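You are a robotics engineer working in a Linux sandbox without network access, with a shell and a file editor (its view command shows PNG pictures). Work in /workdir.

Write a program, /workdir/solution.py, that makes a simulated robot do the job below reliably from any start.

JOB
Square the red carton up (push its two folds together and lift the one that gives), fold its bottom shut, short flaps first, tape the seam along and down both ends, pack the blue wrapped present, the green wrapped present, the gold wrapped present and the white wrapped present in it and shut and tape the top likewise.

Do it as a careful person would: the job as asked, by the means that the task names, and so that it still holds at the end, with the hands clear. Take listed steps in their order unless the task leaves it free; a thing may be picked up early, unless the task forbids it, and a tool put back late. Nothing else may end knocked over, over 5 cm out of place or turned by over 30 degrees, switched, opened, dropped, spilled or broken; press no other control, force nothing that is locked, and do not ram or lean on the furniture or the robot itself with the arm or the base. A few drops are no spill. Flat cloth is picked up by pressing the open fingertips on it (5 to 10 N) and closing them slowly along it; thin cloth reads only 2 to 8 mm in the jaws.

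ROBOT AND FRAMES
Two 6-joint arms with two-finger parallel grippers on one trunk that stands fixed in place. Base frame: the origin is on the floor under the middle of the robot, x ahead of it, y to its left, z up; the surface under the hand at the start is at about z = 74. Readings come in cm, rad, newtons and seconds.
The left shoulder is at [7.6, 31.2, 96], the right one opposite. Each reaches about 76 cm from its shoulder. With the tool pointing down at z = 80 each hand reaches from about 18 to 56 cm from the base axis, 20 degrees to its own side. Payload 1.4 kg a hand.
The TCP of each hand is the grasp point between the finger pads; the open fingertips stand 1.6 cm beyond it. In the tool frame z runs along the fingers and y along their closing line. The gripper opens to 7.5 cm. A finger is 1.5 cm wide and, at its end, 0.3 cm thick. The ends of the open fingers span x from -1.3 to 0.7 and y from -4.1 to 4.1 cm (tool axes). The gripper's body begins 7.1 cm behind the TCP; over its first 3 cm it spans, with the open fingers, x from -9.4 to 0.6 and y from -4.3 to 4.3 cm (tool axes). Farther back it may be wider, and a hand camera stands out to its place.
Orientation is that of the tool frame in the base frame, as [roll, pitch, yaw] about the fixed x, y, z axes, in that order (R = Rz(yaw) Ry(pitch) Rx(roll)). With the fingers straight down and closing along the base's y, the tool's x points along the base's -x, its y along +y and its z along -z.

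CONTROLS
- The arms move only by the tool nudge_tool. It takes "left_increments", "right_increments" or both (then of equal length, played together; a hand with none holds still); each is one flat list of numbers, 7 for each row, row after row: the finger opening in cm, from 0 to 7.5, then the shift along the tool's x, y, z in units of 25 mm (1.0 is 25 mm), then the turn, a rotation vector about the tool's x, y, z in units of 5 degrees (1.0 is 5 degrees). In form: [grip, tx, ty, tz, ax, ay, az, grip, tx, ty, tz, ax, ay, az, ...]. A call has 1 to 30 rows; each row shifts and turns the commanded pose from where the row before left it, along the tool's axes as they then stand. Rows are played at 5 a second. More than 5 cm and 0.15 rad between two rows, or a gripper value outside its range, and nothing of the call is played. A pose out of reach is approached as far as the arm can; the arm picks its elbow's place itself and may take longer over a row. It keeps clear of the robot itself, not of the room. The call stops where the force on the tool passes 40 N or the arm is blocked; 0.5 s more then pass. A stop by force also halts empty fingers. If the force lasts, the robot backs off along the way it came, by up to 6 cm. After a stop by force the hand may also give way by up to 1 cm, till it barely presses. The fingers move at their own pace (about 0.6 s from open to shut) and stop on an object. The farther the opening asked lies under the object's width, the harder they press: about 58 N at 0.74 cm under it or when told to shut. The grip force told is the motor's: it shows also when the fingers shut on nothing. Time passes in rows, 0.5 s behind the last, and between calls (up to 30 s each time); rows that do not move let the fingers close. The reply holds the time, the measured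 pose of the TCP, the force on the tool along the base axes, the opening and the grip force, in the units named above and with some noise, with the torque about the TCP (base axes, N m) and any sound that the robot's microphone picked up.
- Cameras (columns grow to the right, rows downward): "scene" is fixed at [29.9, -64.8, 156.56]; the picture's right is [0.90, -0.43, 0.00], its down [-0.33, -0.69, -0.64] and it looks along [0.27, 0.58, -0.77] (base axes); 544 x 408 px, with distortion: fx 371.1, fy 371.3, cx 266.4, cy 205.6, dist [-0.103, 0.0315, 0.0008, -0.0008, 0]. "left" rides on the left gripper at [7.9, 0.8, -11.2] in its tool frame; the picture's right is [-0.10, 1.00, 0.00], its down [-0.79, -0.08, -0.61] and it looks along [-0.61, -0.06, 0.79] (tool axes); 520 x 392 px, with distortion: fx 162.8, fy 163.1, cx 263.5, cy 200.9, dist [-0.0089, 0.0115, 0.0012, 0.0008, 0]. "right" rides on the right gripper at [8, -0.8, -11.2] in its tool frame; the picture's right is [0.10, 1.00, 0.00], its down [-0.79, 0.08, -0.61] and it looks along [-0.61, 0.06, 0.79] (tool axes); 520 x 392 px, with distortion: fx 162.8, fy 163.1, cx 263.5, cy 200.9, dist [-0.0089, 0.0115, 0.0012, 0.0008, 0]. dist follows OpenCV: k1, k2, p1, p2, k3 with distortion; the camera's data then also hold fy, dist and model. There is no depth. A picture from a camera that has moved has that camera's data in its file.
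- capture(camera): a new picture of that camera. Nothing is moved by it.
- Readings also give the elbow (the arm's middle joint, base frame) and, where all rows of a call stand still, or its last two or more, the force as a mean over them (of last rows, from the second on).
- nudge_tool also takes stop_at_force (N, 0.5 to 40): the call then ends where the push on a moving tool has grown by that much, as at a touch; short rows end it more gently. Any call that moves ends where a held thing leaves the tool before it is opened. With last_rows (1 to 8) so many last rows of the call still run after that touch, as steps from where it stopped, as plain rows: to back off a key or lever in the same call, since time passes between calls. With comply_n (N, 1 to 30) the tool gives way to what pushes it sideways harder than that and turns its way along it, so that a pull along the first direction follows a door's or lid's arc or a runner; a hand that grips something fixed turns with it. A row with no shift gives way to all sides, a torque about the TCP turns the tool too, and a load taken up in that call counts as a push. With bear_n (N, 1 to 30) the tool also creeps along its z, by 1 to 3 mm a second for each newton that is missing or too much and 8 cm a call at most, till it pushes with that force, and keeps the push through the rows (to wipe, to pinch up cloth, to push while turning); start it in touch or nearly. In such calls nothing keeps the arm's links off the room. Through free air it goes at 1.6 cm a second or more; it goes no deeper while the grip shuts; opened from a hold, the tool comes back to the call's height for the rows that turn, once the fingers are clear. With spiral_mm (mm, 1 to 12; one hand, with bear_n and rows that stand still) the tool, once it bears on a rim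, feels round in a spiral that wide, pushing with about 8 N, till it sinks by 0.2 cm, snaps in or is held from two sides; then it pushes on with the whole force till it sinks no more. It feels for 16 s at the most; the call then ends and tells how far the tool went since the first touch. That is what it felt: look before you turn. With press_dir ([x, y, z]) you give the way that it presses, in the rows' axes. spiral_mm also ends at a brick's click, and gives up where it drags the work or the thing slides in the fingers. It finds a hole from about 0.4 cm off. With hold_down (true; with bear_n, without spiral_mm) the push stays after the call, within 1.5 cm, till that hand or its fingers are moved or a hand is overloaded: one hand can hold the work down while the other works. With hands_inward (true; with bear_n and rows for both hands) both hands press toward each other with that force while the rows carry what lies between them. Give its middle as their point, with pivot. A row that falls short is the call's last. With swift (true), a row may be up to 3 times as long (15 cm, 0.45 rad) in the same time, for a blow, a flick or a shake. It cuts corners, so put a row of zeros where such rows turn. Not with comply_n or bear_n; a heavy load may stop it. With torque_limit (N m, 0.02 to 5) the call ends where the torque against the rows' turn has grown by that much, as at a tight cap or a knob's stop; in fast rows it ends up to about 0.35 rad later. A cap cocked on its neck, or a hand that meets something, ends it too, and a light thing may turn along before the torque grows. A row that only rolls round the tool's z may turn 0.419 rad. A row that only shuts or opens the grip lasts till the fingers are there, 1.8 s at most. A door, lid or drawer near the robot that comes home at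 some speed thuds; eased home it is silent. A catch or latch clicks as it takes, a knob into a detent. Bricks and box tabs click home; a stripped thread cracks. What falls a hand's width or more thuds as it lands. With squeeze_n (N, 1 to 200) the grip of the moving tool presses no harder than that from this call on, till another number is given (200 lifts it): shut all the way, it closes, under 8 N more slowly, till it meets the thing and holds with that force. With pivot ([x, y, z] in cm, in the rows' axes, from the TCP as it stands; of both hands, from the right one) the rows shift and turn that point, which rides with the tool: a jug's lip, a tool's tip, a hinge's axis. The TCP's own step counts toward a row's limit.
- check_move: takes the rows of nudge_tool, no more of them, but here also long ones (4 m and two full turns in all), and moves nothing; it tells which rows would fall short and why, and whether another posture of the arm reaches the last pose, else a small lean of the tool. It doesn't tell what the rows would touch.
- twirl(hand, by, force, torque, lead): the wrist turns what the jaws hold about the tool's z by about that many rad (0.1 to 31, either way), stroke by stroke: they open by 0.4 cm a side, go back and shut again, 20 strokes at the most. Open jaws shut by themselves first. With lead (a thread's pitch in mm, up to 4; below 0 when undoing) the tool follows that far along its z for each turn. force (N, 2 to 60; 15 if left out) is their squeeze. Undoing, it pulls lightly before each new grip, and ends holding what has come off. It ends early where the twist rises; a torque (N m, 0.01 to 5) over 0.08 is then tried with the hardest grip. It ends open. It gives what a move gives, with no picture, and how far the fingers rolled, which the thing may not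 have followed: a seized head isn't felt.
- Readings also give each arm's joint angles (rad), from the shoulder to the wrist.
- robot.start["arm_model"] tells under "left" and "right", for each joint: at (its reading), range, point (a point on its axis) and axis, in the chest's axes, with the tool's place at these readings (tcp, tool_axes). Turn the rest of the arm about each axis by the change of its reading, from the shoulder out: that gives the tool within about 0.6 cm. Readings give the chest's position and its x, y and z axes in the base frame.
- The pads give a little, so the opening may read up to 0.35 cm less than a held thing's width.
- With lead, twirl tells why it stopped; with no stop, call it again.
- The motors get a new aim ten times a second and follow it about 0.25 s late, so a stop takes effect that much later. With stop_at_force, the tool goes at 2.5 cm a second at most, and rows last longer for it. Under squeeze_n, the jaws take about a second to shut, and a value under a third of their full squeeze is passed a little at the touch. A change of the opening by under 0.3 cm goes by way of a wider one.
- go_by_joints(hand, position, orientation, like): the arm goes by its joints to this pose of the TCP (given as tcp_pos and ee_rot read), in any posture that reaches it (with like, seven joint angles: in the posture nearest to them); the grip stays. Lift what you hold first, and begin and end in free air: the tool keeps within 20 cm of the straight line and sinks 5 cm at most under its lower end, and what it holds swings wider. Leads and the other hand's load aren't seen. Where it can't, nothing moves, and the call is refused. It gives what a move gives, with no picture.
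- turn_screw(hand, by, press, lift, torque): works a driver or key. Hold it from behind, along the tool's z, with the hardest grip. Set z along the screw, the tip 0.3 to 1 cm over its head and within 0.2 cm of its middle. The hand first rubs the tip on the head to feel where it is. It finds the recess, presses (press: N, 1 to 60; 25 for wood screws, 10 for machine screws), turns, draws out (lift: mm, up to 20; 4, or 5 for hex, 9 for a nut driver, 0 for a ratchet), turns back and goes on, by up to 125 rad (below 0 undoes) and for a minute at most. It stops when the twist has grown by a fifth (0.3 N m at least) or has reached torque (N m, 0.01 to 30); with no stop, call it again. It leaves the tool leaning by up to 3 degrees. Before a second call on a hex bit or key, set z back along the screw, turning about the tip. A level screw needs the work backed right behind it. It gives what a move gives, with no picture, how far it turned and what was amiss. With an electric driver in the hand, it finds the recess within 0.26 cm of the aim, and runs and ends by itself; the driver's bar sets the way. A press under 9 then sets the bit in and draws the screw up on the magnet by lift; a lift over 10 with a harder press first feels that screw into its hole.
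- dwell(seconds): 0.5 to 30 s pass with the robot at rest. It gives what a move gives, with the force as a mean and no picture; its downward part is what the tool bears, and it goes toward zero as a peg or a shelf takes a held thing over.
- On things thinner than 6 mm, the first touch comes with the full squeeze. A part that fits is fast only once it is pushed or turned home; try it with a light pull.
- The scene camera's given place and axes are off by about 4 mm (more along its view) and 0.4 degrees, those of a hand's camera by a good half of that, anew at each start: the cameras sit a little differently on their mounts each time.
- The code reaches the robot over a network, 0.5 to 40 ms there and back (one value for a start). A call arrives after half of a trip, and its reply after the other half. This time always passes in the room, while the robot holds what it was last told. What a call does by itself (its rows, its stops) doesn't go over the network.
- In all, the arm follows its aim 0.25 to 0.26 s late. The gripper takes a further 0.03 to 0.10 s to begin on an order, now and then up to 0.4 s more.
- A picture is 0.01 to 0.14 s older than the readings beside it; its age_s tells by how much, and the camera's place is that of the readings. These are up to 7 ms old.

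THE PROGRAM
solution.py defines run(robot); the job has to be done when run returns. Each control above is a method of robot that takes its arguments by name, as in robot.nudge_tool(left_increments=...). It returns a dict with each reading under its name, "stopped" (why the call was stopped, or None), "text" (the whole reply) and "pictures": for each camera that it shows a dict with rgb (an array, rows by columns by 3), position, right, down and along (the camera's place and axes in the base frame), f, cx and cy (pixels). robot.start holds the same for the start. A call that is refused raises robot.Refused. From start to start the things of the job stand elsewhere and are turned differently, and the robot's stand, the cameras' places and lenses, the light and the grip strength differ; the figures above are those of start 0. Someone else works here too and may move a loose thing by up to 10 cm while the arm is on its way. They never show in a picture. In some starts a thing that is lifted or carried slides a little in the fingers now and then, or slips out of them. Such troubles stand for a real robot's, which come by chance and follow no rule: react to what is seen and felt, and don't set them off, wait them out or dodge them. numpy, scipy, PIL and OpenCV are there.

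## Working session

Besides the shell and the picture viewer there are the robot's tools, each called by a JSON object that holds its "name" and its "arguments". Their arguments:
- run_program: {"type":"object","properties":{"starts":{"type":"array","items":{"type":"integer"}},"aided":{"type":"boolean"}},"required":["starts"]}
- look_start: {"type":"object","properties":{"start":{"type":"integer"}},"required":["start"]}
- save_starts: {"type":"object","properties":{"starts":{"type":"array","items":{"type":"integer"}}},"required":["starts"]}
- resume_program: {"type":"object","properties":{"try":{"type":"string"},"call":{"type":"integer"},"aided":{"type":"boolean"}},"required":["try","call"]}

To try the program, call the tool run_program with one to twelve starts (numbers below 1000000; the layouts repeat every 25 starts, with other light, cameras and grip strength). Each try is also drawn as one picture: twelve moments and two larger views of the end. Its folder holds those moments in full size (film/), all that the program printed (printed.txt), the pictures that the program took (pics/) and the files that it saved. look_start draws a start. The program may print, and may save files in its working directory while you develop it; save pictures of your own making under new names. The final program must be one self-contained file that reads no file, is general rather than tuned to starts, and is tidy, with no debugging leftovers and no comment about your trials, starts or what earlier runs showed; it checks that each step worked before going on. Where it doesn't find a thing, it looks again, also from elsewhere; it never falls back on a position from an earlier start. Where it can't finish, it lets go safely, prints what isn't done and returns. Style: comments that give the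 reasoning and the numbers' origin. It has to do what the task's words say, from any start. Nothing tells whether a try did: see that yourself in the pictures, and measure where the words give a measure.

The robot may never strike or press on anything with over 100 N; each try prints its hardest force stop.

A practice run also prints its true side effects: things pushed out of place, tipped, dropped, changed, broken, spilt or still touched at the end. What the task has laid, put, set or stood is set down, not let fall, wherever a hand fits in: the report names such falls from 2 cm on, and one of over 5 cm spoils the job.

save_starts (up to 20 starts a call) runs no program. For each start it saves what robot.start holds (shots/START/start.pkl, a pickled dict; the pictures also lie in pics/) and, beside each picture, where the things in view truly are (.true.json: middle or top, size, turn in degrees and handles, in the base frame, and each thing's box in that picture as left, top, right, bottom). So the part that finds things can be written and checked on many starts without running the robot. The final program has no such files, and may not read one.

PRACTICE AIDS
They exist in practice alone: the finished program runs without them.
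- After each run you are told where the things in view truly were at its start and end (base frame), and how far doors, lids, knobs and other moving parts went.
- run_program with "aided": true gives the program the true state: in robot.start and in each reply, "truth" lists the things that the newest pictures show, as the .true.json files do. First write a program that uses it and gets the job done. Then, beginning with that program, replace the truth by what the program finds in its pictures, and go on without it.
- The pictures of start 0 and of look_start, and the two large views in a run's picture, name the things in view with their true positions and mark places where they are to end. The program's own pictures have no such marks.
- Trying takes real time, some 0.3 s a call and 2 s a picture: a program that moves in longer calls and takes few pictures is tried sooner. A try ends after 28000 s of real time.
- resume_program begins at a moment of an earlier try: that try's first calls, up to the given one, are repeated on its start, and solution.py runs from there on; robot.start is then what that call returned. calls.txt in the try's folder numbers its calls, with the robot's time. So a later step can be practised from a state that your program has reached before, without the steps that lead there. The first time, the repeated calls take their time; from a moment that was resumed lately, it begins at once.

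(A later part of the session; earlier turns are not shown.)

```bash
cd /workdir; cat src/d_job.py
```

```text
# ---------------------------------------------------------------- what is known of the table

class Errors:
    """How far the cameras, and with them the hands, are off their readings: a Kalman filter over all looks.

    For each arm: the joints' zeros, their play, the camera's shift on its mount and the shift of the arm's base.
    For the fixed camera: its shift and turn, and what a single picture errs. Play and the like are new at each look.
    """
    HAND = np.r_[1, 1, 1, 2.5, 2.5, 2.5, .2, .2, .2, .5, .5, .5, [.25] * 3, [.3] * 3]
    DOUBT = np.r_[HAND, HAND, [.4] * 6, [.15] * 6]
    FIRST = dict(left=0, right=18, scene=36)

    def __init__(self):
        self.mean, self.covariance = np.zeros(len(self.DOUBT)), np.diag(self.DOUBT ** 2)

    def begin(self, view):
        """Sets a new picture's error as far as it is known."""
        first, own = self.FIRST[view.arm.name if view.arm else 'scene'], [np.eye(6)] * 2
        if view.arm:
            p, R, points, axes = forward(view.arm.side, inverse(view.arm.side, *view.arm.reading())[0])
            own = [np.vstack([np.radians(np.cross(axes, p - points)).T, axes.T])] * 2 + [np.eye(6, 3) @ R, np.eye(6, 3)]
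        view.depends = np.zeros((6, len(self.mean)))
        view.depends[:, first:first + sum(part.shape[1] for part in own)] = np.hstack(own)
        new = np.arange(6, 12) + first
        self.mean[new] = self.covariance[new] = self.covariance[:, new] = 0
        self.covariance[new, new] = self.DOUBT[new] ** 2
        view.error = view.depends @ self.mean

    def of(self, views):
        depends = np.vstack([view.depends for view in views])
        return depends @ self.mean, depends @ self.covariance @ depends.T

    def learn(self, views, errors, arms):
        """Takes on what a fit has found."""
        mean, covariance = self.of(views)
        gain = self.covariance @ np.vstack([view.depends for view in views]).T @ np.linalg.inv(covariance)
        self.mean = self.mean + gain @ (errors[0] - mean)
        self.covariance = self.covariance - gain @ (covariance - errors[1]) @ gain.T
        for view in views:
            view.error = view.depends @ self.mean
        for arm in arms:
            own = self.mean[self.FIRST[arm.name]:]
            arm.correct(np.radians(own[:6] + own[6:12]), own[15:18])


class Job(Bot):
    """The robot and what its pictures have shown of the things."""

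    def __init__(self, robot):
        super().__init__(robot)
        self.carton, self.errors = None, Errors()
        self.places = {}                  # x, y and yaw of the presents, the gun and the leaflet
        self.front = None                 # x of the table's front edge

    def spot(self, pose, height=0):
        return X * col(pose[0]) + Y * col(pose[1]) + Z * (self.table + height)

    def expect(self, carton):
        self.carton, self.things['carton'] = carton, [carton.bounds()]

    def note(self, name, pose):
        """Notes where a thing lies, and the boxes that cover it."""
        foot, axes = self.spot(pose), rot(Z, pose[2])
        if name == 'leaflet':
            lean, face = np.degrees(np.arctan2(LEAFLET[0] / 2, LEAFLET[2])), LEAFLET * [.5, 0, 1]
            boxes = [Box(foot + axes @ (face / 2 + 3 * X), axes @ rot(Y, lean), [6 * cos(lean), LEAFLET[1], norm(face) + 2])]
        elif name == 'gun':
            up = GUN_HALF * Z
            parts = [(X + up, 0, 2 * HANDLE), (ROLL + up, 0, [10, 10, 5.8]), (ROLL + up, 45, [10, 10, 5.8]),
                     (mix(ROLL, ROLLER, .7) + up, azimuth(ROLLER - ROLL), [10, 3, 5.8])]
            boxes = [Box(foot + axes @ middle, axes @ rot(Z, yaw), size) for middle, yaw, size in parts]
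        else:
            size = PRESENTS[name][0]
            boxes = [Box(foot + size[2] / 2 * Z, axes, size)]
        self.places[name], self.things[name] = np.array(pose), boxes

    def view(self, arm=None):
        """A picture from a hand's camera, or else the fixed one, without the parts that the robot hides."""
        name = arm.name if arm else 'scene'
        reply = self.robot.capture(camera=name)
        self.state = {**self.state, **reply}
        view = View(reply['pictures'][name], arm.reading()[0] if arm else None)
        if arm:
            p, R = arm.reading()
            half = arm.gap() / 2
            for s in (1, -1):
                finger = [(x, s * (half + y), z) for z, xs, ys in ((1.6, (-1.3, .7), (0, .35)), (-7.1, (-9.4, .7), (0, 2.9)))
                          for x in xs for y in ys]
                view.hide(p + finger @ R.T, 3)
            view.hide(p + grid((-9.4, .8), (-4.8, 4.8), (-7, -10.3)) @ R.T, 3)
            view.hide(p + np.vstack([grid((-4.4, -.3), (-4, 4), (-9, -15.5))]) @ R.T, 3)
            view.arm = arm
        self.errors.begin(view)
        for other in (self.left, self.right):
            centres, radii = other.balls(inverse(other.side, *other.pose())[0], other.gap())
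            if other is not arm:
                view.cover(centres, radii + 1.5)
        return view

    def hide_things(self, view, ignore=()):
        for name in self.places:
            if name != 'leaflet' and name not in ignore:
                for box in self.things.get(name, ()):
                    view.hide(box.corners(), 4)

    def match(self, views, guesses, doubt):
        """Fits the carton to pictures, from each guess and then from farther off, as it may have been moved."""
        borders = [view.border(view.carton_mask()) for view in views]
        best = (-1,)
        for stray in (0, 0, 3, 3, 6, 6, 6, 9, 9, 9, 9, 9):
            for guess in guesses:
                start = guess.numbers + stray * np.r_[self.random.normal(0, [.7, .7, 2]), np.zeros(9)]
                numbers, share, errors = fit(lambda n: carton_solid(n, guess.stance, self.table), start, doubt,
                                             views, borders, self.errors.of(views), reach=14 if best[0] < 0 else 30)
                if share > best[0]:
                    best = share, Carton(numbers, guess.stance, self.table), errors
            if best[0] > .72:
                break
            doubt = np.maximum(doubt, np.r_[5, 5, 15, np.zeros(9)])
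        return best

    def look(self, *arms, shift=2., rack=3., flaps=4., guesses=()):
        """Finds the carton anew, and with it how far these hands are from their readings. Returns the views."""
        views = [self.view(arm) for arm in (None, *arms)]
        for view in views:
            self.hide_things(view)
        doubt = np.r_[shift, shift, 3 * shift, rack, np.broadcast_to(flaps, 4), np.zeros(4)]
        share, carton, errors = self.match(views, [self.carton, *guesses], doubt)
        if share < .5:
            raise Trouble('the carton is not as expected')
        self.expect(carton)
        self.errors.learn(views, errors, (self.left, self.right))
        return views

    def overlook(self, *arms):
        """Takes these hands, or both, out of the way, to where their cameras see the whole table."""
        places = {self.right: ([32, -38, 106], aim(8, 64)), self.left: ([32, 14, 106], aim(-18, 64))}
        for arm in arms or sorted(places, key=lambda arm: -arm.p[2]):
            arm.at = TIP
            self.travel(arm, np.array(places[arm][0], float), places[arm][1], 0)

    def hover(self, arm, x):
        """Takes the fingertips to x, pointing down as steeply as the arm can, for a look at what lies below."""
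        arm.at, dips = TIP, grid(range(66, 25, -5))
        heading = .7 * arm.bearing(x)
        dip = self.choose(arm, dips, lambda dip: [(x, aim(heading, dip))], 0, cost=-dips[:, 0] / 40)[0]
        self.travel(arm, x, aim(heading, dip), 0)

    def until_still(self, name='carton'):
        """Repeats an approach that ends with a look, till the thing lies where the hand was aimed. Someone may move it."""
        for _ in range(4):
            before = self.carton.numbers[:3] if name == 'carton' else self.places[name]
            yield
            change = (self.carton.numbers[:3] if name == 'carton' else self.places[name]) - before
            if norm(change[:2]) < 2.5 and abs(wrap(change[2], 180)) < 10:
                return
        raise Trouble('the %s does not lie still' % name)

    def find(self, name, views, near=None):
        """Looks for a present or the gun, all over the table or near a place. Tells whether it was found."""
        gun = name == 'gun'
        yaws = np.arange(-90, 90, 9) if gun else np.arange(0, 180, 20)
        if near is None:
            poses = grid(np.arange(self.front + 2, 76, 1 + gun), np.arange(-80, -10, 2) if gun else np.arange(-30, 42), yaws)
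        else:
            poses = grid(np.arange(-13, 14) + near[0], np.arange(-13, 14) + near[1], yaws)
        for view in views:
            for box in self.things['carton'] + self.things['leaflet']:
                view.hide(box.corners())
        found = [locate([view], gun_marks() if gun else present_marks(name), poses, self.table) for view in views]
        pose, score = max(found, key=lambda one: one[1])
        if score > (.5 if gun else .22):
            self.note(name, pose)
        return score > (.5 if gun else .22)


def flat_carton(job, views):
    """Finds the flat carton. Its slits, 16 cm from one fold and 22 from the other, tell which way round it lies."""
    guesses = []
    for view in views[1:]:
        red = view.on_level(np.argwhere(view.carton_mask())[:, ::-1], job.table + 1)
        if len(red) > 500:
            middle, (a, b), yaw = cv2.minAreaRect(red[:, :2].astype(np.float32))
            guesses.append(Carton([*middle, wrap(yaw + 90 * (b > a) + 90, 180) - 90, 2] + [0] * 8, ON_LONG_WALL, job.table))
    doubt = np.r_[5, 5, 20, np.zeros(9)]
    share, carton, errors = job.match(views, guesses, doubt) if guesses else (0, None, None)
    if share < .6:
        raise Trouble('the flat carton is not to be seen')

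    def slit(along):
        spots = grid(along + np.arange(-1.4, 1.5, .2), np.r_[-12:-5.5:.5, 6:12.5:.5], [0]) @ rot(Z, carton.yaw).T
        depth = 0
        for view, error in zip(views, errors[0].reshape(-1, 6)):
            pixels = view.project(job.spot(carton.numbers, 1.2) + spots, error)
            light = view.read(view.light * view.open, pixels).reshape(15, -1)
            depth += ((1 - light.min(0) / (np.median(light, 0) + 1)) * light.all(0)).sum()
        return depth

    if slit(LONG - SHORT) > slit(SHORT - LONG):
        _, carton, errors = job.match(views, [carton.changed(carton.numbers[:3] + [0, 0, 180])], doubt)
    job.expect(carton)
    job.errors.learn(views, errors, (job.left, job.right))


def survey(job):
    """Finds the carton, the presents, the gun, the leaflet and the table's edges."""
    left, right = job.left, job.right
    job.things = {'unseen': [Box([50, -20, job.table], np.eye(3), [60, 140, 24])]}
    job.overlook()
    views = [job.view(arm) for arm in (None, left, right)]
    flat_carton(job, views)
    job.note('leaflet', locate(views, leaflet_marks(), grid(range(50, 96), range(-54, 10, 3), range(-36, 37, 3)), job.table)[0])
    for view in views:
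        view.hide(job.carton.bounds().corners(), 3)
    x, y = job.carton.centre[:2]
    job.front = x - 6 - table_edge(views[1:], grid([x - 6], np.arange(-30, 36) + y, [job.table]), -X)
    # Closer looks, and from other places as long as something is missing.
    missing, seen = ['gun', *PRESENTS], {left: [views[1]], right: [views[2]]}
    for x, aside in ((41, 0), (50, 12), (30, 10), (48, -6), (40, 20), (30, -8)):
        for arm, y, names in ((right, -50 - aside / 2, ['gun']), (left, 4 + aside, list(PRESENTS))):
            if set(names) & set(missing):
                job.hover(arm, np.array([x, y, job.table + 26]))
                seen[arm].append(job.look(arm, shift=.2, rack=0, flaps=0)[1])
                missing = [name for name in missing if name not in names or not job.find(name, seen[arm])]
    if missing:
        raise Trouble('not found: ' + ', '.join(missing))
    del job.things['unseen']
    for view in seen[left]:
        job.hide_things(view)
    side = max(job.places[name][1] for name in PRESENTS)
    side += table_edge(seen[left], grid(np.arange(4, 48) + job.front, [side], [job.table]), Y)
    # Beside the table stands a sideboard, a hand's width higher and with tall things on it; to the right is a wall.
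    job.things['room'] = [Box([70, side + 23, job.table], np.eye(3), [60, 40, 18]),
                          Box([75, side + 37, job.table], np.eye(3), [50, 40, 64]),
                          Box([50, side - 125, job.table], np.eye(3), [140, 40, 200])]
```

```bash
cd /workdir; cat src/e_square.py
```

```text
# ---------------------------------------------------------------- squaring up
FOLD = LONG + SHORT                       # from the middle of the flat carton to a fold
FLAT = np.array([FOLD + .2, WALLS[0] + FLAP])


def footprint_room(job, poses, half, ignore=()):
    """How far a rectangle on the table, at each of these poses, keeps from the things."""
    rim = np.vstack([grid(np.linspace(-1, 1, 13), (-1, 1), [0]), grid((-1, 1), np.linspace(-1, 1, 9), [0])]) * [*half, 0]
    turns, middles = rot(Z, poses[:, 2]), job.spot(poses.T, 2)[:, None]
    room = np.full(len(poses), 20.)
    for box in job.boxes(('carton', *ignore)):
        inside = abs((box.centre - middles) @ turns)[:, 0, :2] - half
        room = np.minimum(room, np.minimum(box.distance(middles + rim @ np.swapaxes(turns, 1, 2)).min(1), inside.max(1) + 20 * (inside.max(1) > 0)))
    return room


def at_fold(job, arm, pose, along, lean, angles):
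    """A hand's fingertips at its fold, as the right fold rises about the crease 16 cm from it.

    The fingers slope by 40 degrees: upright ones would load the wrist too much at the 13 N that start the creases.
    """
    e, t = az(pose[2]), az(pose[2] + 90)
    R = frame(arm.side * e * np.tan(np.radians(40)) - Z + t * col(lean), -t)
    middle = job.spot(pose, BOARD) + t * col(along)
    if arm is job.left:
        return [(middle - (FOLD + .25 + 1.2) * e, R)]
    return [(middle + (LONG - SHORT) * e + (2 * SHORT + .5 + 1.2 * (a == 0)) * (e * cos(a) + Z * sin(a)), R) for a in angles]


FOLD_HOLDS = grid((-3.5, -2, 0, 2, 3.5), (.15, .35))
FOLD_COST = .03 * abs(FOLD_HOLDS[:, 0] + 1) + .5 * FOLD_HOLDS[:, 1]


def squaring_score(job, poses):
    """How well the flat carton could be squared at each of these poses."""
    score = np.minimum(footprint_room(job, poses, FLAT) + .6, (poses[:, 0] - 9 - job.front) / 2)
    alive = score > 0
    for arm in (job.left, job.right):
        ways = at_fold(job, arm, poses[alive].T[..., None], *FOLD_HOLDS.T, (0, 60, 130))
        rating = job.rate(arm, [(x + Z * .6, R) for x, R in ways], .4, ('carton', 'arm'), .6)
        score[alive] = np.minimum(score[alive], (rating - FOLD_COST + FOLD_COST.min()).max(1))
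    # The squared tube is then clamped from both sides, which suits the arms best straight ahead of them.
    tube = job.spot(poses.T) - SHORT * az(poses[:, 2])
    return score - (np.maximum(abs(tube[:, :2] - [42, -10]) - [5, 6], 0) / 10).sum(1) - np.maximum(abs(wrap(poses[:, 2] + 92)) - 12, 0) / 25


def drag_way(job):
    """Poses by which the flat carton gets to a good place for squaring, clear of the things."""
    now = job.carton.numbers[:3]
    axes = [np.arange(-12, 13) * 1.5, np.arange(-16, 17) * 1.5, wrap(-90 - now[2]) // 12 * 6 + np.arange(-20, 21) * 6]
    poses, shape = now + grid(*axes), [len(axis) for axis in axes]
    room = np.minimum(footprint_room(job, poses, FLAT), poses[:, 0] - 6 - job.front)
    toll = (1 + 4 * np.maximum(2 - room, 0) ** 2).reshape(shape)
    cost = np.where((poses == now).all(1), 0, np.inf).reshape(shape)
    steps = generate_binary_structure(3, 3)
    for _ in range(60):
        for around, length in ((generate_binary_structure(3, 1), 1), (generate_binary_structure(3, 2), 1.4), (steps, 1.7)):
            cost = np.minimum(cost, minimum_filter(cost, footprint=around, mode='nearest') + length * toll)
    good = np.nonzero((room > 0) & (abs(wrap(poses[:, 2] + 90)) < 32))[0]
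    merit = squaring_score(job, poses[good]) - .006 * cost.ravel()[good]
    way = [np.array(np.unravel_index(good[merit.argmax()], shape))]
    while cost[tuple(way[0])] > 0:
        moves = grid(*[(-1, 0, 1)] * 3).astype(int)
        near = np.clip(way[0] + moves, 0, np.array(shape) - 1)
        way.insert(0, near[np.argmin(cost[tuple(near.T)] + np.where(moves.any(1), .99 * norm(moves), 1e9) * toll[tuple(way[0])])])
    return poses[np.ravel_multi_index(np.array(way).T, shape)]


def drag(job, way):
    """Drags the flat carton under two fingertips. Only steep ones grip it better than the table does."""
    spots = grid(np.linspace(-16, 16, 9), (-10, -5, 0, 5, 10))
    options = np.array([(*spot, heading, dip) for spot in spots for heading in (-30, 0, 30) for dip in (62, 70, 80)])

    def track(arm, u, v, heading, dip):
        points = [job.spot(pose, 1.1) + az(pose[2]) * col(u) + az(pose[2] + 90) * col(v) for pose in way]
        return [(x, aim(arm.bearing(x) + heading, dip)) for x in points]

    merits = []
    for arm in (job.left, job.right):
        poses = track(arm, *options.T)
        rating = job.rate(arm, [(x + Z, R) for x, R in poses[::3] + poses[-1:]], 0, ('carton', 'arm'), 1)
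        merits.append((np.minimum(rating, .5) + options[:, 3] / 60 - abs(options[:, 2]) / 600).reshape(len(spots), -1))
    # The farther apart, the better they turn it; the left one has to stay left of the other, and the middle between.
    ends = [np.array([x for x, _ in track(job.left, *spots.T, 0, 90)])[k] for k in (0, -1)]
    apart = np.minimum(*[norm(x[:, None] - x) * ((x[:, None] - x)[..., 1] > 8) for x in ends])
    pairs = np.minimum(merits[0].max(1)[:, None], merits[1].max(1)) + np.minimum(apart, 28) / 25 - norm(spots[:, None] + spots) / 60
    tracks = {arm: track(arm, *options.reshape(len(spots), -1, 4)[k, merit[k].argmax()])
              for arm, merit, k in zip((job.left, job.right), merits, np.unravel_index(pairs.argmax(), pairs.shape))}
    for arm, poses in tracks.items():
        job.travel(arm, poses[0][0] + 4 * Z, poses[0][1], 0)
    job.move({arm: [Aim(*poses[0], force=-Z), Aim(force=-3.5 * Z)] for arm, poses in tracks.items()}, 1)
    # The soft arms would trail by over 1 cm, so they lead with the table's friction.
    job.move({arm: [Aim(x, R, force=1.5 * (x - before) / max(norm(x - before), .7) - 3.5 * Z)
                    for (before, _), (x, R) in zip(poses, poses[1:])] for arm, poses in tracks.items()}, .8)
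    job.move({arm: [Aim(arm.point()), Aim(arm.point() + 12 * Z, aim(arm.bearing(arm.p), 52))] for arm in tracks}, 2)
    job.expect(job.carton.changed(way[-1]))
    job.look(job.left, job.right, shift=4, rack=0, flaps=0)


def lay_out(job):
    """Drags the flat carton to where both hands get at its folds, unless it lies well."""
    for _ in range(8):
        now = squaring_score(job, job.carton.numbers[None, :3])[0]
        if now > .6:
            return
        way = drag_way(job)
        if squaring_score(job, way[-1:])[0] < now + .25:
            return
        drag(job, way[:9])


def square(job):
    """Pushes the folds together, lifts the right one, and bends the tube past square so that it stays so."""
    left, right = job.left, job.right
    holds, gaps = {}, {left: 0, right: .75}          # the right fold nests in the slot between the fingertips
    for _ in job.until_still():
        lay_out(job)
        for arm in gaps:
            arm.at = TIP
            holds[arm] = job.choose(arm, FOLD_HOLDS, lambda *hold: [(x + .6 * Z, R) for x, R in at_fold(
                job, arm, job.carton.numbers, *hold, (0, 60, 130))], .4, ('carton', 'arm'), FOLD_COST, .6)
            x, R = at_fold(job, arm, job.carton.numbers, *holds[arm], [0])[0]
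            job.travel(arm, x + 8 * Z, R, gaps[arm])
        job.look(left, right, shift=.5, rack=0, flaps=0)
    e = az(job.carton.yaw)
    starts = {arm: at_fold(job, arm, job.carton.numbers, *holds[arm], [0])[0] for arm in gaps}
    job.move({arm: [Aim(x + 1.5 * Z, R)] for arm, (x, R) in starts.items()}, 1.5)
    job.move({arm: [Aim(x, force=-2 * Z)] for arm, (x, R) in starts.items()}, .6)
    job.move({arm: [Aim(arm.point() + 1.2 * arm.side * e, force=arm.side * e - Z)] for arm in gaps}, .2)

    def push(force, x, step=1.):
        if not job.move({left: [Aim(force=force * e - 3 * Z)], right: [Aim(x, force=-force * e)]}, step):
            raise Trouble('the folds do not give')

    job.move({left: [Aim(force=7 * e - 3 * Z)], right: [Aim(force=-7 * e - Z)]}, .5)
    fold = right.point()
    hinge = fold - (2 * SHORT + .4) * e
    for force in range(7, 23, 3):
        push(force, fold + 2.5 * Z, .5)
        if (fold - right.point()) @ e > 2.2:
            raise Trouble('the fingers slipped off the fold')
        if (right.point() - fold)[2] > 1.9:
            break

    def arc(angle, out=0.):
        return hinge + (2 * SHORT + out) * (e * cos(angle) + Z * sin(angle))

    for angle, force in ((20, 9), (30, 6), (45, 4), (60, 3), (70, 3)):
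        push(force, arc(angle, .3))
        if norm(right.point() - hinge) < 2 * SHORT - 2.5:
            raise Trouble('the fingers slipped off the fold')
    # The jaws now straddle the rising corner and press it down, which pins the tube while the left hand leaves.
    inward = right.R[:, 2]
    right.move(arc(75) + inward, grip=3, force=3 * inward, step=.4)
    right.move(arc(88) + inward, force=-2 * e - 5 * Z, step=1)
    job.move({left: [Aim(left.aimed() - 2 * e + 6 * Z), Aim(left.aimed() - 10 * e + 16 * Z)]}, 2)
    # The creases spring back by 60 degrees, or by 45 once they have been held bent for a while; beyond 135 the flaps jam.
    job.move({right: [Aim(arc(angle) + inward, force=-e - 4 * Z) for angle in (100, 112, 124, 132)]}, 1)
    job.wait(10)
    job.move({right: [Aim(arc(angle) + inward * depth) for angle, depth in ((117, .5), (102, .5), (90, .5), (80, -1), (75, -4), (75, -9))]}, 1)
    middle = hinge - LONG * e
    flat, pose = job.carton, [*(job.carton.centre + (middle - job.carton.centre) @ e * e)[:2], job.carton.yaw]
    job.expect(flat.changed(pose, 86))
    job.overlook()
    job.look(left, right, rack=15, flaps=0, guesses=[flat.changed(pose, 50), flat])
    if job.carton.rack < 76:
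        raise Trouble('the carton did not stay square')


# ---------------------------------------------------------------- turning and swivelling

def turn_over(job, axis, angle, goal):
    """Clamps the carton between the open fingertips of both hands and turns it a quarter about one of its own axes."""
    hands, gap, force = (job.left, job.right), 6, 8
    half = (LONG if axis is X else SHORT) + BOARD

    def stage(t):
        """The carton on its way. It is lifted by just 2 cm, so that it could not fall far."""
        u = np.clip((t - .12) / .76, 0, 1)
        now = job.carton.numbers[:3]
        return job.carton.changed(mix(now, goal, u), stance=rot(axis, angle * u) @ job.carton.stance), u, min(2, 17 * t, 17 - 17 * t)

    def clamp(arm, t, bearing, first, last, face, back=0):
        carton, u, lift = stage(t)
        leftwards = rot(Z, carton.yaw) @ axis
        leftwards = leftwards * np.sign(leftwards[1])
        # The fingers lean off the clamp's axis in a direction that turns with the carton.
        swing = bearing + angle * u * (rot(Z, carton.yaw) @ axis @ leftwards)
        lean, slope = rot(leftwards, swing) @ np.cross(leftwards, Z), mix(first, last, u)
        z = -arm.side * leftwards * col(cos(slope)) + lean * col(sin(slope))
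        return carton.centre + lift * Z + arm.side * leftwards * (half + .3 + back), frame(z, lean * col(face)), -arm.side * leftwards

    ways, options = {}, grid(range(-90, 200, 10), range(5, 50, 10), range(5, 50, 10), (1, -1))
    for _ in job.until_still():
        for arm in hands:
            arm.at = TIP
            ways[arm] = job.choose(arm, options, lambda *way: [clamp(arm, t, *way, back) for t, back in (
                (0, 3), (0, 0), (.12, 0), (.3, 0), (.5, 0), (.7, 0), (.88, 0), (1, 0), (1, 3))], gap, ('carton', 'arm'), room=1.5)
            job.travel(arm, *clamp(arm, 0, *ways[arm], 4)[:2], gap)
        job.look(*hands, shift=.7, flaps=0)

    def go(stages, step):
        aims = {arm: [] for arm in hands}
        for arm in hands:
            for t, back, push in stages:
                x, R, inward = clamp(arm, t, *ways[arm], back)
                aims[arm].append(Aim(x - .3 * Z * (t == 1), R, gap, push * inward))
        if not job.move(aims, step):
            raise Trouble('the hands were stopped while turning the carton')

    go([(0, 2, 0)], 1.5)
    go([(0, 0, 0), (0, 0, 2), (0, 0, force)], .5)
    go([(t, 0, force) for t in np.linspace(.12, .88, 11)], 1.3)
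    go([(1, 0, force), (1, 0, 0), (1, 1.5, 0), (1, 4, 0)], .7)
    before = job.carton
    job.expect(stage(1)[0])
    job.look(*hands, flaps=0, guesses=[before])
    if not np.allclose(job.carton.stance, rot(axis, angle) @ before.stance):
        raise Trouble('the carton did not turn')


def swivel(job, goal):
    """Pinches a standing long flap and slides the carton to the goal, whichever way round suits the arm."""
    arm = job.right

    def pinch(t, along, lean, face, side, other_way, above=0):
        start = job.carton.numbers[:3]
        turn = wrap(goal[2] - start[2], 180)
        yaw = start[2] + t * (turn - 180 * np.sign(turn) * other_way)
        z = -Z * col(cos(lean)) - az(yaw) * col(sin(lean))
        point = job.spot(mix(start, goal, t), job.carton.rim[2] - job.table + FLAP - 2.2 + above)
        return point + az(yaw) * col(along) + (SHORT + BOARD / 2) * az(yaw + 90 * side), frame(z, np.cross(az(yaw + 90 * face), z))

    arm.at, options = TIP, grid((-6, -3, 0, 3, 6), range(-60, 61, 10), (1, -1), (1, -1), (0, 1))
    job.overlook(job.left)
    for _ in job.until_still():
        hold = job.choose(arm, options, lambda *hold: [pinch(t, *hold, above) for t, above in (
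            (0, 6), (0, 0), (.25, 0), (.5, 0), (.75, 0), (1, 0), (1, 6))], 5, ('carton',), abs(options) @ [.02, .002, 0, 0, .05])
        job.travel(arm, *pinch(0, *hold, 6), 5)
        job.look(arm, shift=.7)
    arm.move(*pinch(0, *hold, 3))
    arm.move(*pinch(0, *hold), step=1)
    arm.move(grip=0)
    job.move({arm: [pinch(t, *hold) for t in np.linspace(.1, 1, 10)]}, 1.5)
    arm.move(grip=4)
    arm.move(*pinch(1, *hold, 7), step=1.5)
    job.expect(job.carton.changed(goal))
    job.look(arm)
```

```bash
cd /workdir; cat src/f_shut.py src/dev.py src/exp.py; cat tools/mk.sh tools/last.sh tools/logs.sh
```

```text
# ---------------------------------------------------------------- folding the flaps
RIGHT, FAR, LEFT, NEAR = range(4)
SET = .59                                 # the share of a bend that a crease keeps
HOLD = 8                                  # presses the carton onto the table, for about 4 N of friction


class Flap:
    """An upper flap of the standing carton. Its angle counts from upright, inwards."""

    def __init__(self, carton, which):
        self.out = az(carton.yaw + 90 * which - 90)
        self.hinge = carton.centre + WALLS[which % 2] * Z + self.out * ((SHORT, LONG)[which % 2] + BOARD / 2)

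    def along(self, angle):
        return Z * col(cos(angle)) - self.out * col(sin(angle))

    def at(self, angle, radius, off=0):
        return self.hinge + self.along(angle) * col(radius) + self.along(angle - 90) * col(off)

    def polar(self, x, off):
        inward, up = (self.hinge - x) @ self.out, (x - self.hinge)[2]
        radius = np.hypot(inward, up)
        return np.degrees(np.arctan2(inward, up) + off / radius), radius


def set_flap(job, which, angle):
    upper = job.carton.upper.copy()
    upper[which] = angle
    job.expect(job.carton.changed(upper=upper))


class Push:
    """One hand's way of folding a flap with its fingertips."""

    def __init__(self, job, arm, which, last):
        self.job, self.arm, self.which, self.last = job, arm, which, last
        self.first = job.carton.upper[which]
        self.moment = (36, 27)[which % 2]            # N cm that bend a long and a short crease
        # Two fingertips side by side keep the near wall from turning, which would shear the carton.
        self.gap = OPEN if which == NEAR else 0
        options = grid([0] if which == NEAR else range(40, 91, 10), range(15, 51, 5), range(30, 76, 5))
        wish = {RIGHT: (70, 20, 35), FAR: (80, 30, 60), LEFT: (70, 20, 35), NEAR: (0, 20, 55)}[which]
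        arm.at, boards = TIP, job.carton.boards()
        job.things['carton'] = boards[:4 + which] + boards[5 + which:]
        self.way = job.choose(arm, options, lambda *way: [self.ready(way)] + [
            self.touch(t, way=way) for t in np.linspace(0, 1 if which % 2 else .7, 5)],
            self.gap, ('arm',), abs(options - wish) @ [.004, .01, .005], 1.5)
        job.expect(job.carton)

    def angle(self, t):
        return self.first + (self.last - self.first) * t

    def touch(self, t, off=.5, way=None):
        heading, low, steep = self.way if way is None else way
        carton, angle = self.job.carton, self.angle(t)
        x = Flap(carton, self.which).at(angle, mix(6.6, 5.4, (angle - 45) / 45), off)
        if self.which == FAR:
            # Fingers that reach over from the side meet this flap's edge first, 3 cm short of their tips.
            x = x + 1.5 * az(carton.yaw + 90) + Flap(carton, FAR).along(angle - 90) * mix(1.2, 0, angle / 50)
        return x, aim(carton.yaw - self.arm.side * heading, mix(low, steep, t))

    def ready(self, way=None):
        x, R = self.touch(0, 2.5, way)
        return x + Z * (4 if self.which == FAR else 0), R

    def aim(self, t):
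        flap, angle = Flap(self.job.carton, self.which), self.angle(t)
        x, R = self.touch(t)
        # A push towards the hinge as well presses the carton onto the table.
        force = flap.along(angle + 90) * self.moment / flap.polar(x, 0)[1] - 1.5 * flap.along(angle) * cos(min(angle, 90))
        return Aim(x, R, force=force * mix(.3, 1, (angle - self.first) / 15))

    def behind(self, t):
        """By how much the flap lags. Also learns how stiff its crease is."""
        flap, angle = Flap(self.job.carton, self.which), self.angle(t)
        got, radius = flap.polar(self.arm.point(), (self.touch(t)[0] - flap.hinge) @ flap.along(angle - 90))
        log('      %s th %.0f got %.0f r %.1f M %.0f/%.0f' % (self.arm.name[0], angle, got, radius, self.moment, self.arm.pushing() @ flap.along(got + 90) * radius))
        if radius < 3:
            raise Trouble('the fingers slid down the flap')
        if angle > self.first + 12:
            self.moment = np.clip(self.arm.pushing() @ flap.along(got + 90) * radius + .3 * (angle - got), 15, 60)
        return angle - got


def push_flaps(job, flaps, last):
    """Folds flaps to this angle and lets go. One hand always holds the light carton against the other's push."""
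    for _ in job.until_still():
        pushes = [Push(job, arm, which, last) for arm, which in flaps.items()]
        for push in pushes:
            job.travel(push.arm, *push.ready(), push.gap)
        job.look(*flaps, shift=.7)
    job.move({push.arm: [push.ready(), push.touch(0, 2)] for push in pushes}, 1.5)
    before = 0
    for t in np.r_[0, np.linspace(.14, 1, int(last / 22) + 1)]:
        for _ in range(3):
            aims = {push.arm: [push.aim((before + t) / 2), push.aim(t)] for push in pushes}
            if job.left not in aims:
                aims[job.left] = [Aim(force=-HOLD * Z - step.force * [1, 1, 0]) for step in aims[job.right]]
            job.move(aims, .7)
            before = t
            lag = np.mean([push.behind(t) for push in pushes])
            note(job)
            if lag < 7:
                break
        else:
            raise Trouble('a flap does not fold')
    job.move({push.arm: [push.touch(.8, .8), push.touch(.6, 1.5), push.touch(.45, 2)] for push in pushes}, 1)
    for push in pushes:
        set_flap(job, push.which, SET * last)


def pinch(job, angle, back=0):
    """The left hand's pose on the near end of the left flap, with the fingers in the flap's plane."""
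    carton = job.carton
    R = rot(az(carton.yaw), angle) @ aim(carton.yaw, 12)
    return Flap(carton, LEFT).at(angle, 5.9) + (2.4 - LONG) * az(carton.yaw) - back * R[..., 2], R


def lock_short_flaps(job, bias):
    """Folds the left flap while the right hand's fingertips hold one short flap each. Tells whether it went.

    The short flaps spring back by 15 degrees from shut, and a long flap would jam against their edges.
    """
    left, right = job.left, job.right

    def press(heading, dip, above):
        return job.carton.at(bias, -.8, above), aim(job.carton.yaw + heading, dip)

    options = grid((76, 82, 88), range(50, 71, 4))
    for _ in job.until_still():
        job.things['carton'] = job.carton.boards()
        job.travel(left, *pinch(job, job.carton.upper[LEFT], 7), 4)
        way = job.choose(right, options, lambda *way: [press(*way, 4), press(*way, 7)], OPEN, cost=abs(options - [85, 54]) @ [.01, .01])
        job.travel(right, *press(*way, 5), OPEN)
        job.look(left, right, shift=.7, flaps=(4, 0, 4, 0))
    first = job.carton.upper[LEFT]
    job.move({right: [press(*way, 3.5)], left: [pinch(job, first, 4)]}, 1)
    # The arms come to rest some millimetres off their aim, and here 6 mm are all there is to spare.
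    miss = (right.point() - right.aimed()) @ az(job.carton.yaw) * az(job.carton.yaw)
    right.move(press(*way, -.7)[0] - miss, force=-3 * Z, step=.6)
    note(job, 'pressed', f1(right.point() - right.aimed()))
    left.move(*pinch(job, first), step=1)
    left.move(grip=0)
    for angles in ((10, 20), (30,), (42, 54, 66, 77)):
        job.move({left: [Aim(*pinch(job, angle), force=-2 * Z) for angle in angles]}, 1)
        note(job, 'pinch', angles[-1], f1(left.point() - left.aimed()), f1(rotvec(left.pose()[1] @ left.R.T)))
        # A jammed flap levers the carton up, and the hand with it.
        if (left.point() - left.aimed())[2] > 1.2:
            left.move(*pinch(job, 0), step=1)
            let_go(left)
            right.move(*press(*way, 5), step=1)
            return False
    left.move(force=-HOLD * Z)
    right.move(right.aimed() - 3 * right.R[:, 2], step=1)
    right.move(*press(*way, 7))
    for which, angle in ((LEFT, 77), (FAR, 88), (NEAR, 88)):
        set_flap(job, which, angle)
    return True


def let_go(arm, back=7):
    arm.move(force=O)
    arm.move(grip=3)
    arm.shift(-back * arm.R[:, 2], step=1.5)


def shut(job):
    """Folds the upper flaps, the short ones first. The long ones are left standing like a roof."""
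    left, right = job.left, job.right
    push_flaps(job, {right: FAR, left: NEAR}, 124)
    if not any(lock_short_flaps(job, bias) for bias in (0, 0, .6, -.6, 1.1, -1.1)):
        raise Trouble('the left flap jams on the short ones')
    push_flaps(job, {right: RIGHT}, 90)
    left.move(*pinch(job, SET * 77), step=1)
    let_go(left)
    set_flap(job, LEFT, SET * 77)
    job.look(left, right, shift=.7, flaps=(10, 0, 10, 0))
    if min(job.carton.upper[[LEFT, RIGHT]]) < 35:
        raise Trouble('the long flaps sprang open')


# ---- development only
import pickle, os, copy, glob, time
np.set_printoptions(precision=2, suppress=True, linewidth=170)
LOG=open('log.txt','w') if __name__!='offline' else None
def log(*a): print(*a,file=LOG,flush=True)
def f1(v,d=1): return ','.join('%.*f'%(d,x) for x in v)
QUIET=[True]
def freeze(b):
    return copy.deepcopy(dict(job={k:v for k,v in b.__dict__.items() if k not in('robot','state','left','right')},arms={a.name:{k:v for k,v in a.__dict__.items() if k!='bot'} for a in (b.left,b.right)}))
def plain(x):
    if isinstance(x,(Box,Carton,Errors)): return {'__c':type(x).__name__,**x.__dict__}
    if isinstance(x,dict): return {k:plain(v) for k,v in x.items()}
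    if isinstance(x,list): return [plain(v) for v in x]
    return x
def fancy(x):
    if isinstance(x,dict) and '__c' in x: o=object.__new__(globals()[x['__c']]); o.__dict__.update({k:v for k,v in x.items() if k!='__c'}); return o
    if isinstance(x,dict): return {k:fancy(v) for k,v in x.items()}
    if isinstance(x,list): return [fancy(v) for v in x]
    return x
def thaw(b,d):
    d=fancy(d); b.__dict__.update(d['job'])
    for a in (b.left,b.right): a.__dict__.update(d['arms'][a.name])
class Tap:
    def __init__(s,r): s.r=r; s.start=r.start; s.Refused=r.Refused; s.n=0; s.rec=[]; s.bot=None; s.last=r.start; s.marks={}; s.T={}
    def __getattr__(s,k):
        def call(**kw):
            before=plain(freeze(s.bot)) if k=='capture' else None
            r=getattr(s.r,k)(**kw); s.n+=1; s.last={**s.last,**r}; b=s.bot
            s.rec.append({**{k:v for k,v in s.last.items() if k!='pictures'},'what':k,'kw':kw if k=='capture' else None,'n':s.n,'job':before})
            extra=[l[:110] for l in r['text'].split('\n') if l and not l.startswith(('time_s','left_','right_','chest','taken','stops so')) and 'allow a turn' not in l]
            if extra: log('   !!',s.n,extra)
            if k=='nudge_tool' and not QUIET[0]:
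                b.state=r
                log(s.n,' | '.join('%s %s e %s F %s g%.1f'%(a.name[0],f1(a.point()),f1(a.point()-a.aimed()),f1(a.pushing(),0),a.gap()) for a in (b.left,b.right) if a.name+'_increments' in kw),state(b))
            return r
        return call
    def dump(s): pickle.dump(s.rec,open('rec.pkl','wb')); pickle.dump(s.marks,open('marks.pkl','wb'))
def parts(b): return {t['name'][4:].replace('carton ',''):t for t in b.robot.last.get('truth',[]) if 'red carton' in t['name']}
def true_centre(b):
    T=parts(b)
    for p,q in (('carton','back wall'),('left wall','right wall'),('left wall','back wall')):
        if p in T and q in T and (q!='back wall' or p=='carton'): return (np.array(T[p]['centre'])+T[q]['centre'])/2
def state(b):
    T=parts(b); c=T.get('carton'); C=true_centre(b)
    if not T: return ''
    return 'T %s/%s r%s %s'%(f1(C) if C is not None else '-','%.0f'%c['yaw'] if c else '-','%.0f'%T['left wall']['now'] if 'left wall' in T else '-',' '.join('%s%.0f'%(''.join(w[0] for w in k.split()[:2]),t['now']) for k,t in sorted(T.items()) if 'flap' in k and abs(t['now'])>2.5))
def note(b,*a): log(b.robot.n,*a,state(b))
def truth(b,name): return [t for t in b.robot.last.get('truth',[]) if t['name']==name]
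def shot(b,c): return b.robot.capture(camera=c)['pictures'][c]
def _wrap():
    m,ch,nt=Job.match,Bot.choose,Job.note
    def match(s,views,guesses,doubt):
        t=time.process_time(); r=m(s,views,guesses,doubt); c=r[1]
        log(s.robot.n,'see %s/%.0f r%.0f f%s q%.2f'%(f1(c.centre),c.yaw,c.rack,f1(c.upper,0),r[0]),*['%s %s'%(v.arm.name[0],f1(e)) for v,e in zip(views,r[2][0].reshape(-1,6)) if v.arm],state(s),'%.0fs'%(time.process_time()-t) if time.process_time()-t>2 else ''); return r
    def choose(s,arm,options,poses,gap,ignore=(),cost=0,room=2.):
        sc=s.rate(arm,poses(*options.T),gap,ignore,room); k=np.argmax(sc-cost); log('   pick',sys._getframe(1).f_code.co_name,arm.name,'%.2f'%sc[k],options[k]); return ch(s,arm,options,poses,gap,ignore,cost,room)
    Job.match,Bot.choose=match,choose
import sys
_wrap()
def run(robot):
    tap=Tap(robot); b=Job(tap); tap.bot=b; first=0
    if os.getcwd()=='/tmp/dry': robot.setup(b)
    elif RESUME:
        first=RESUME[1]; tap.n,d,_=pickle.load(open(glob.glob('/workdir/runs/%s*/marks.pkl'%RESUME[0])[0],'rb'))[first]; thaw(b,d)
    names=[n for n,_ in PLAN]; first=getattr(robot,'first',first) if os.getcwd()=='/tmp/dry' else first
    try:
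        for name,step in PLAN[names.index(first) if first else 0:]:
            tap.marks[name]=(tap.n,plain(freeze(b)),{k:v for k,v in b.state.items() if k!='pictures'}); log('==',name,tap.n,'t%.0f'%b.state['time_s']); step(b)
            if name==LAST: break
        else: name=None
        name=(names+['end'])[names.index(name)+1] if name else 'end'
        tap.marks[name]=(tap.n,plain(freeze(b)),{k:v for k,v in b.state.items() if k!='pictures'}); log('==',name,tap.n,'t%.0f'%b.state['time_s'])
    except Trouble as e:
        log('TROUBLE',e); shot(b,'scene')
        if os.getcwd()=='/tmp/dry': raise
    finally: b.robot.dump()
RESUME=None; LAST=None
PLAN=[('survey',survey),('square',square),('turn1',lambda b:turn_over(b,X,-90,np.array([43,-10,-95.]))),('swivel',lambda b:swivel(b,np.array([45,-19,-10.]))),('shut',shut)]
cd /workdir; cat src/[a-z]_*.py src/dev.py src/exp.py > solution.py; tools/dry.py "$@"; [ -z "$NOPICK" ] && grep -E 'pick|####|DRY' /tmp/dry/log.txt
#!/bin/bash
# last.sh ncols scale npics
cd /workdir; R=$(ls -d runs/*|tail -1); cut -c1-220 $R/log.txt | grep -v ' shot '
[ -n "$3" ] && FLIP=1 tools/sheet.py view/a.jpg $1 $2 $(ls $R/pics/*.png | tail -$3)
#!/bin/bash
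# logs.sh [grep pattern] : logs of the newest run_program call
cd /workdir; N=$(ls runs | tail -1 | cut -d_ -f1); for R in runs/${N}_*; do echo "#### $R"; cut -c1-200 $R/log.txt | grep -E "${1:-.}"; done
```

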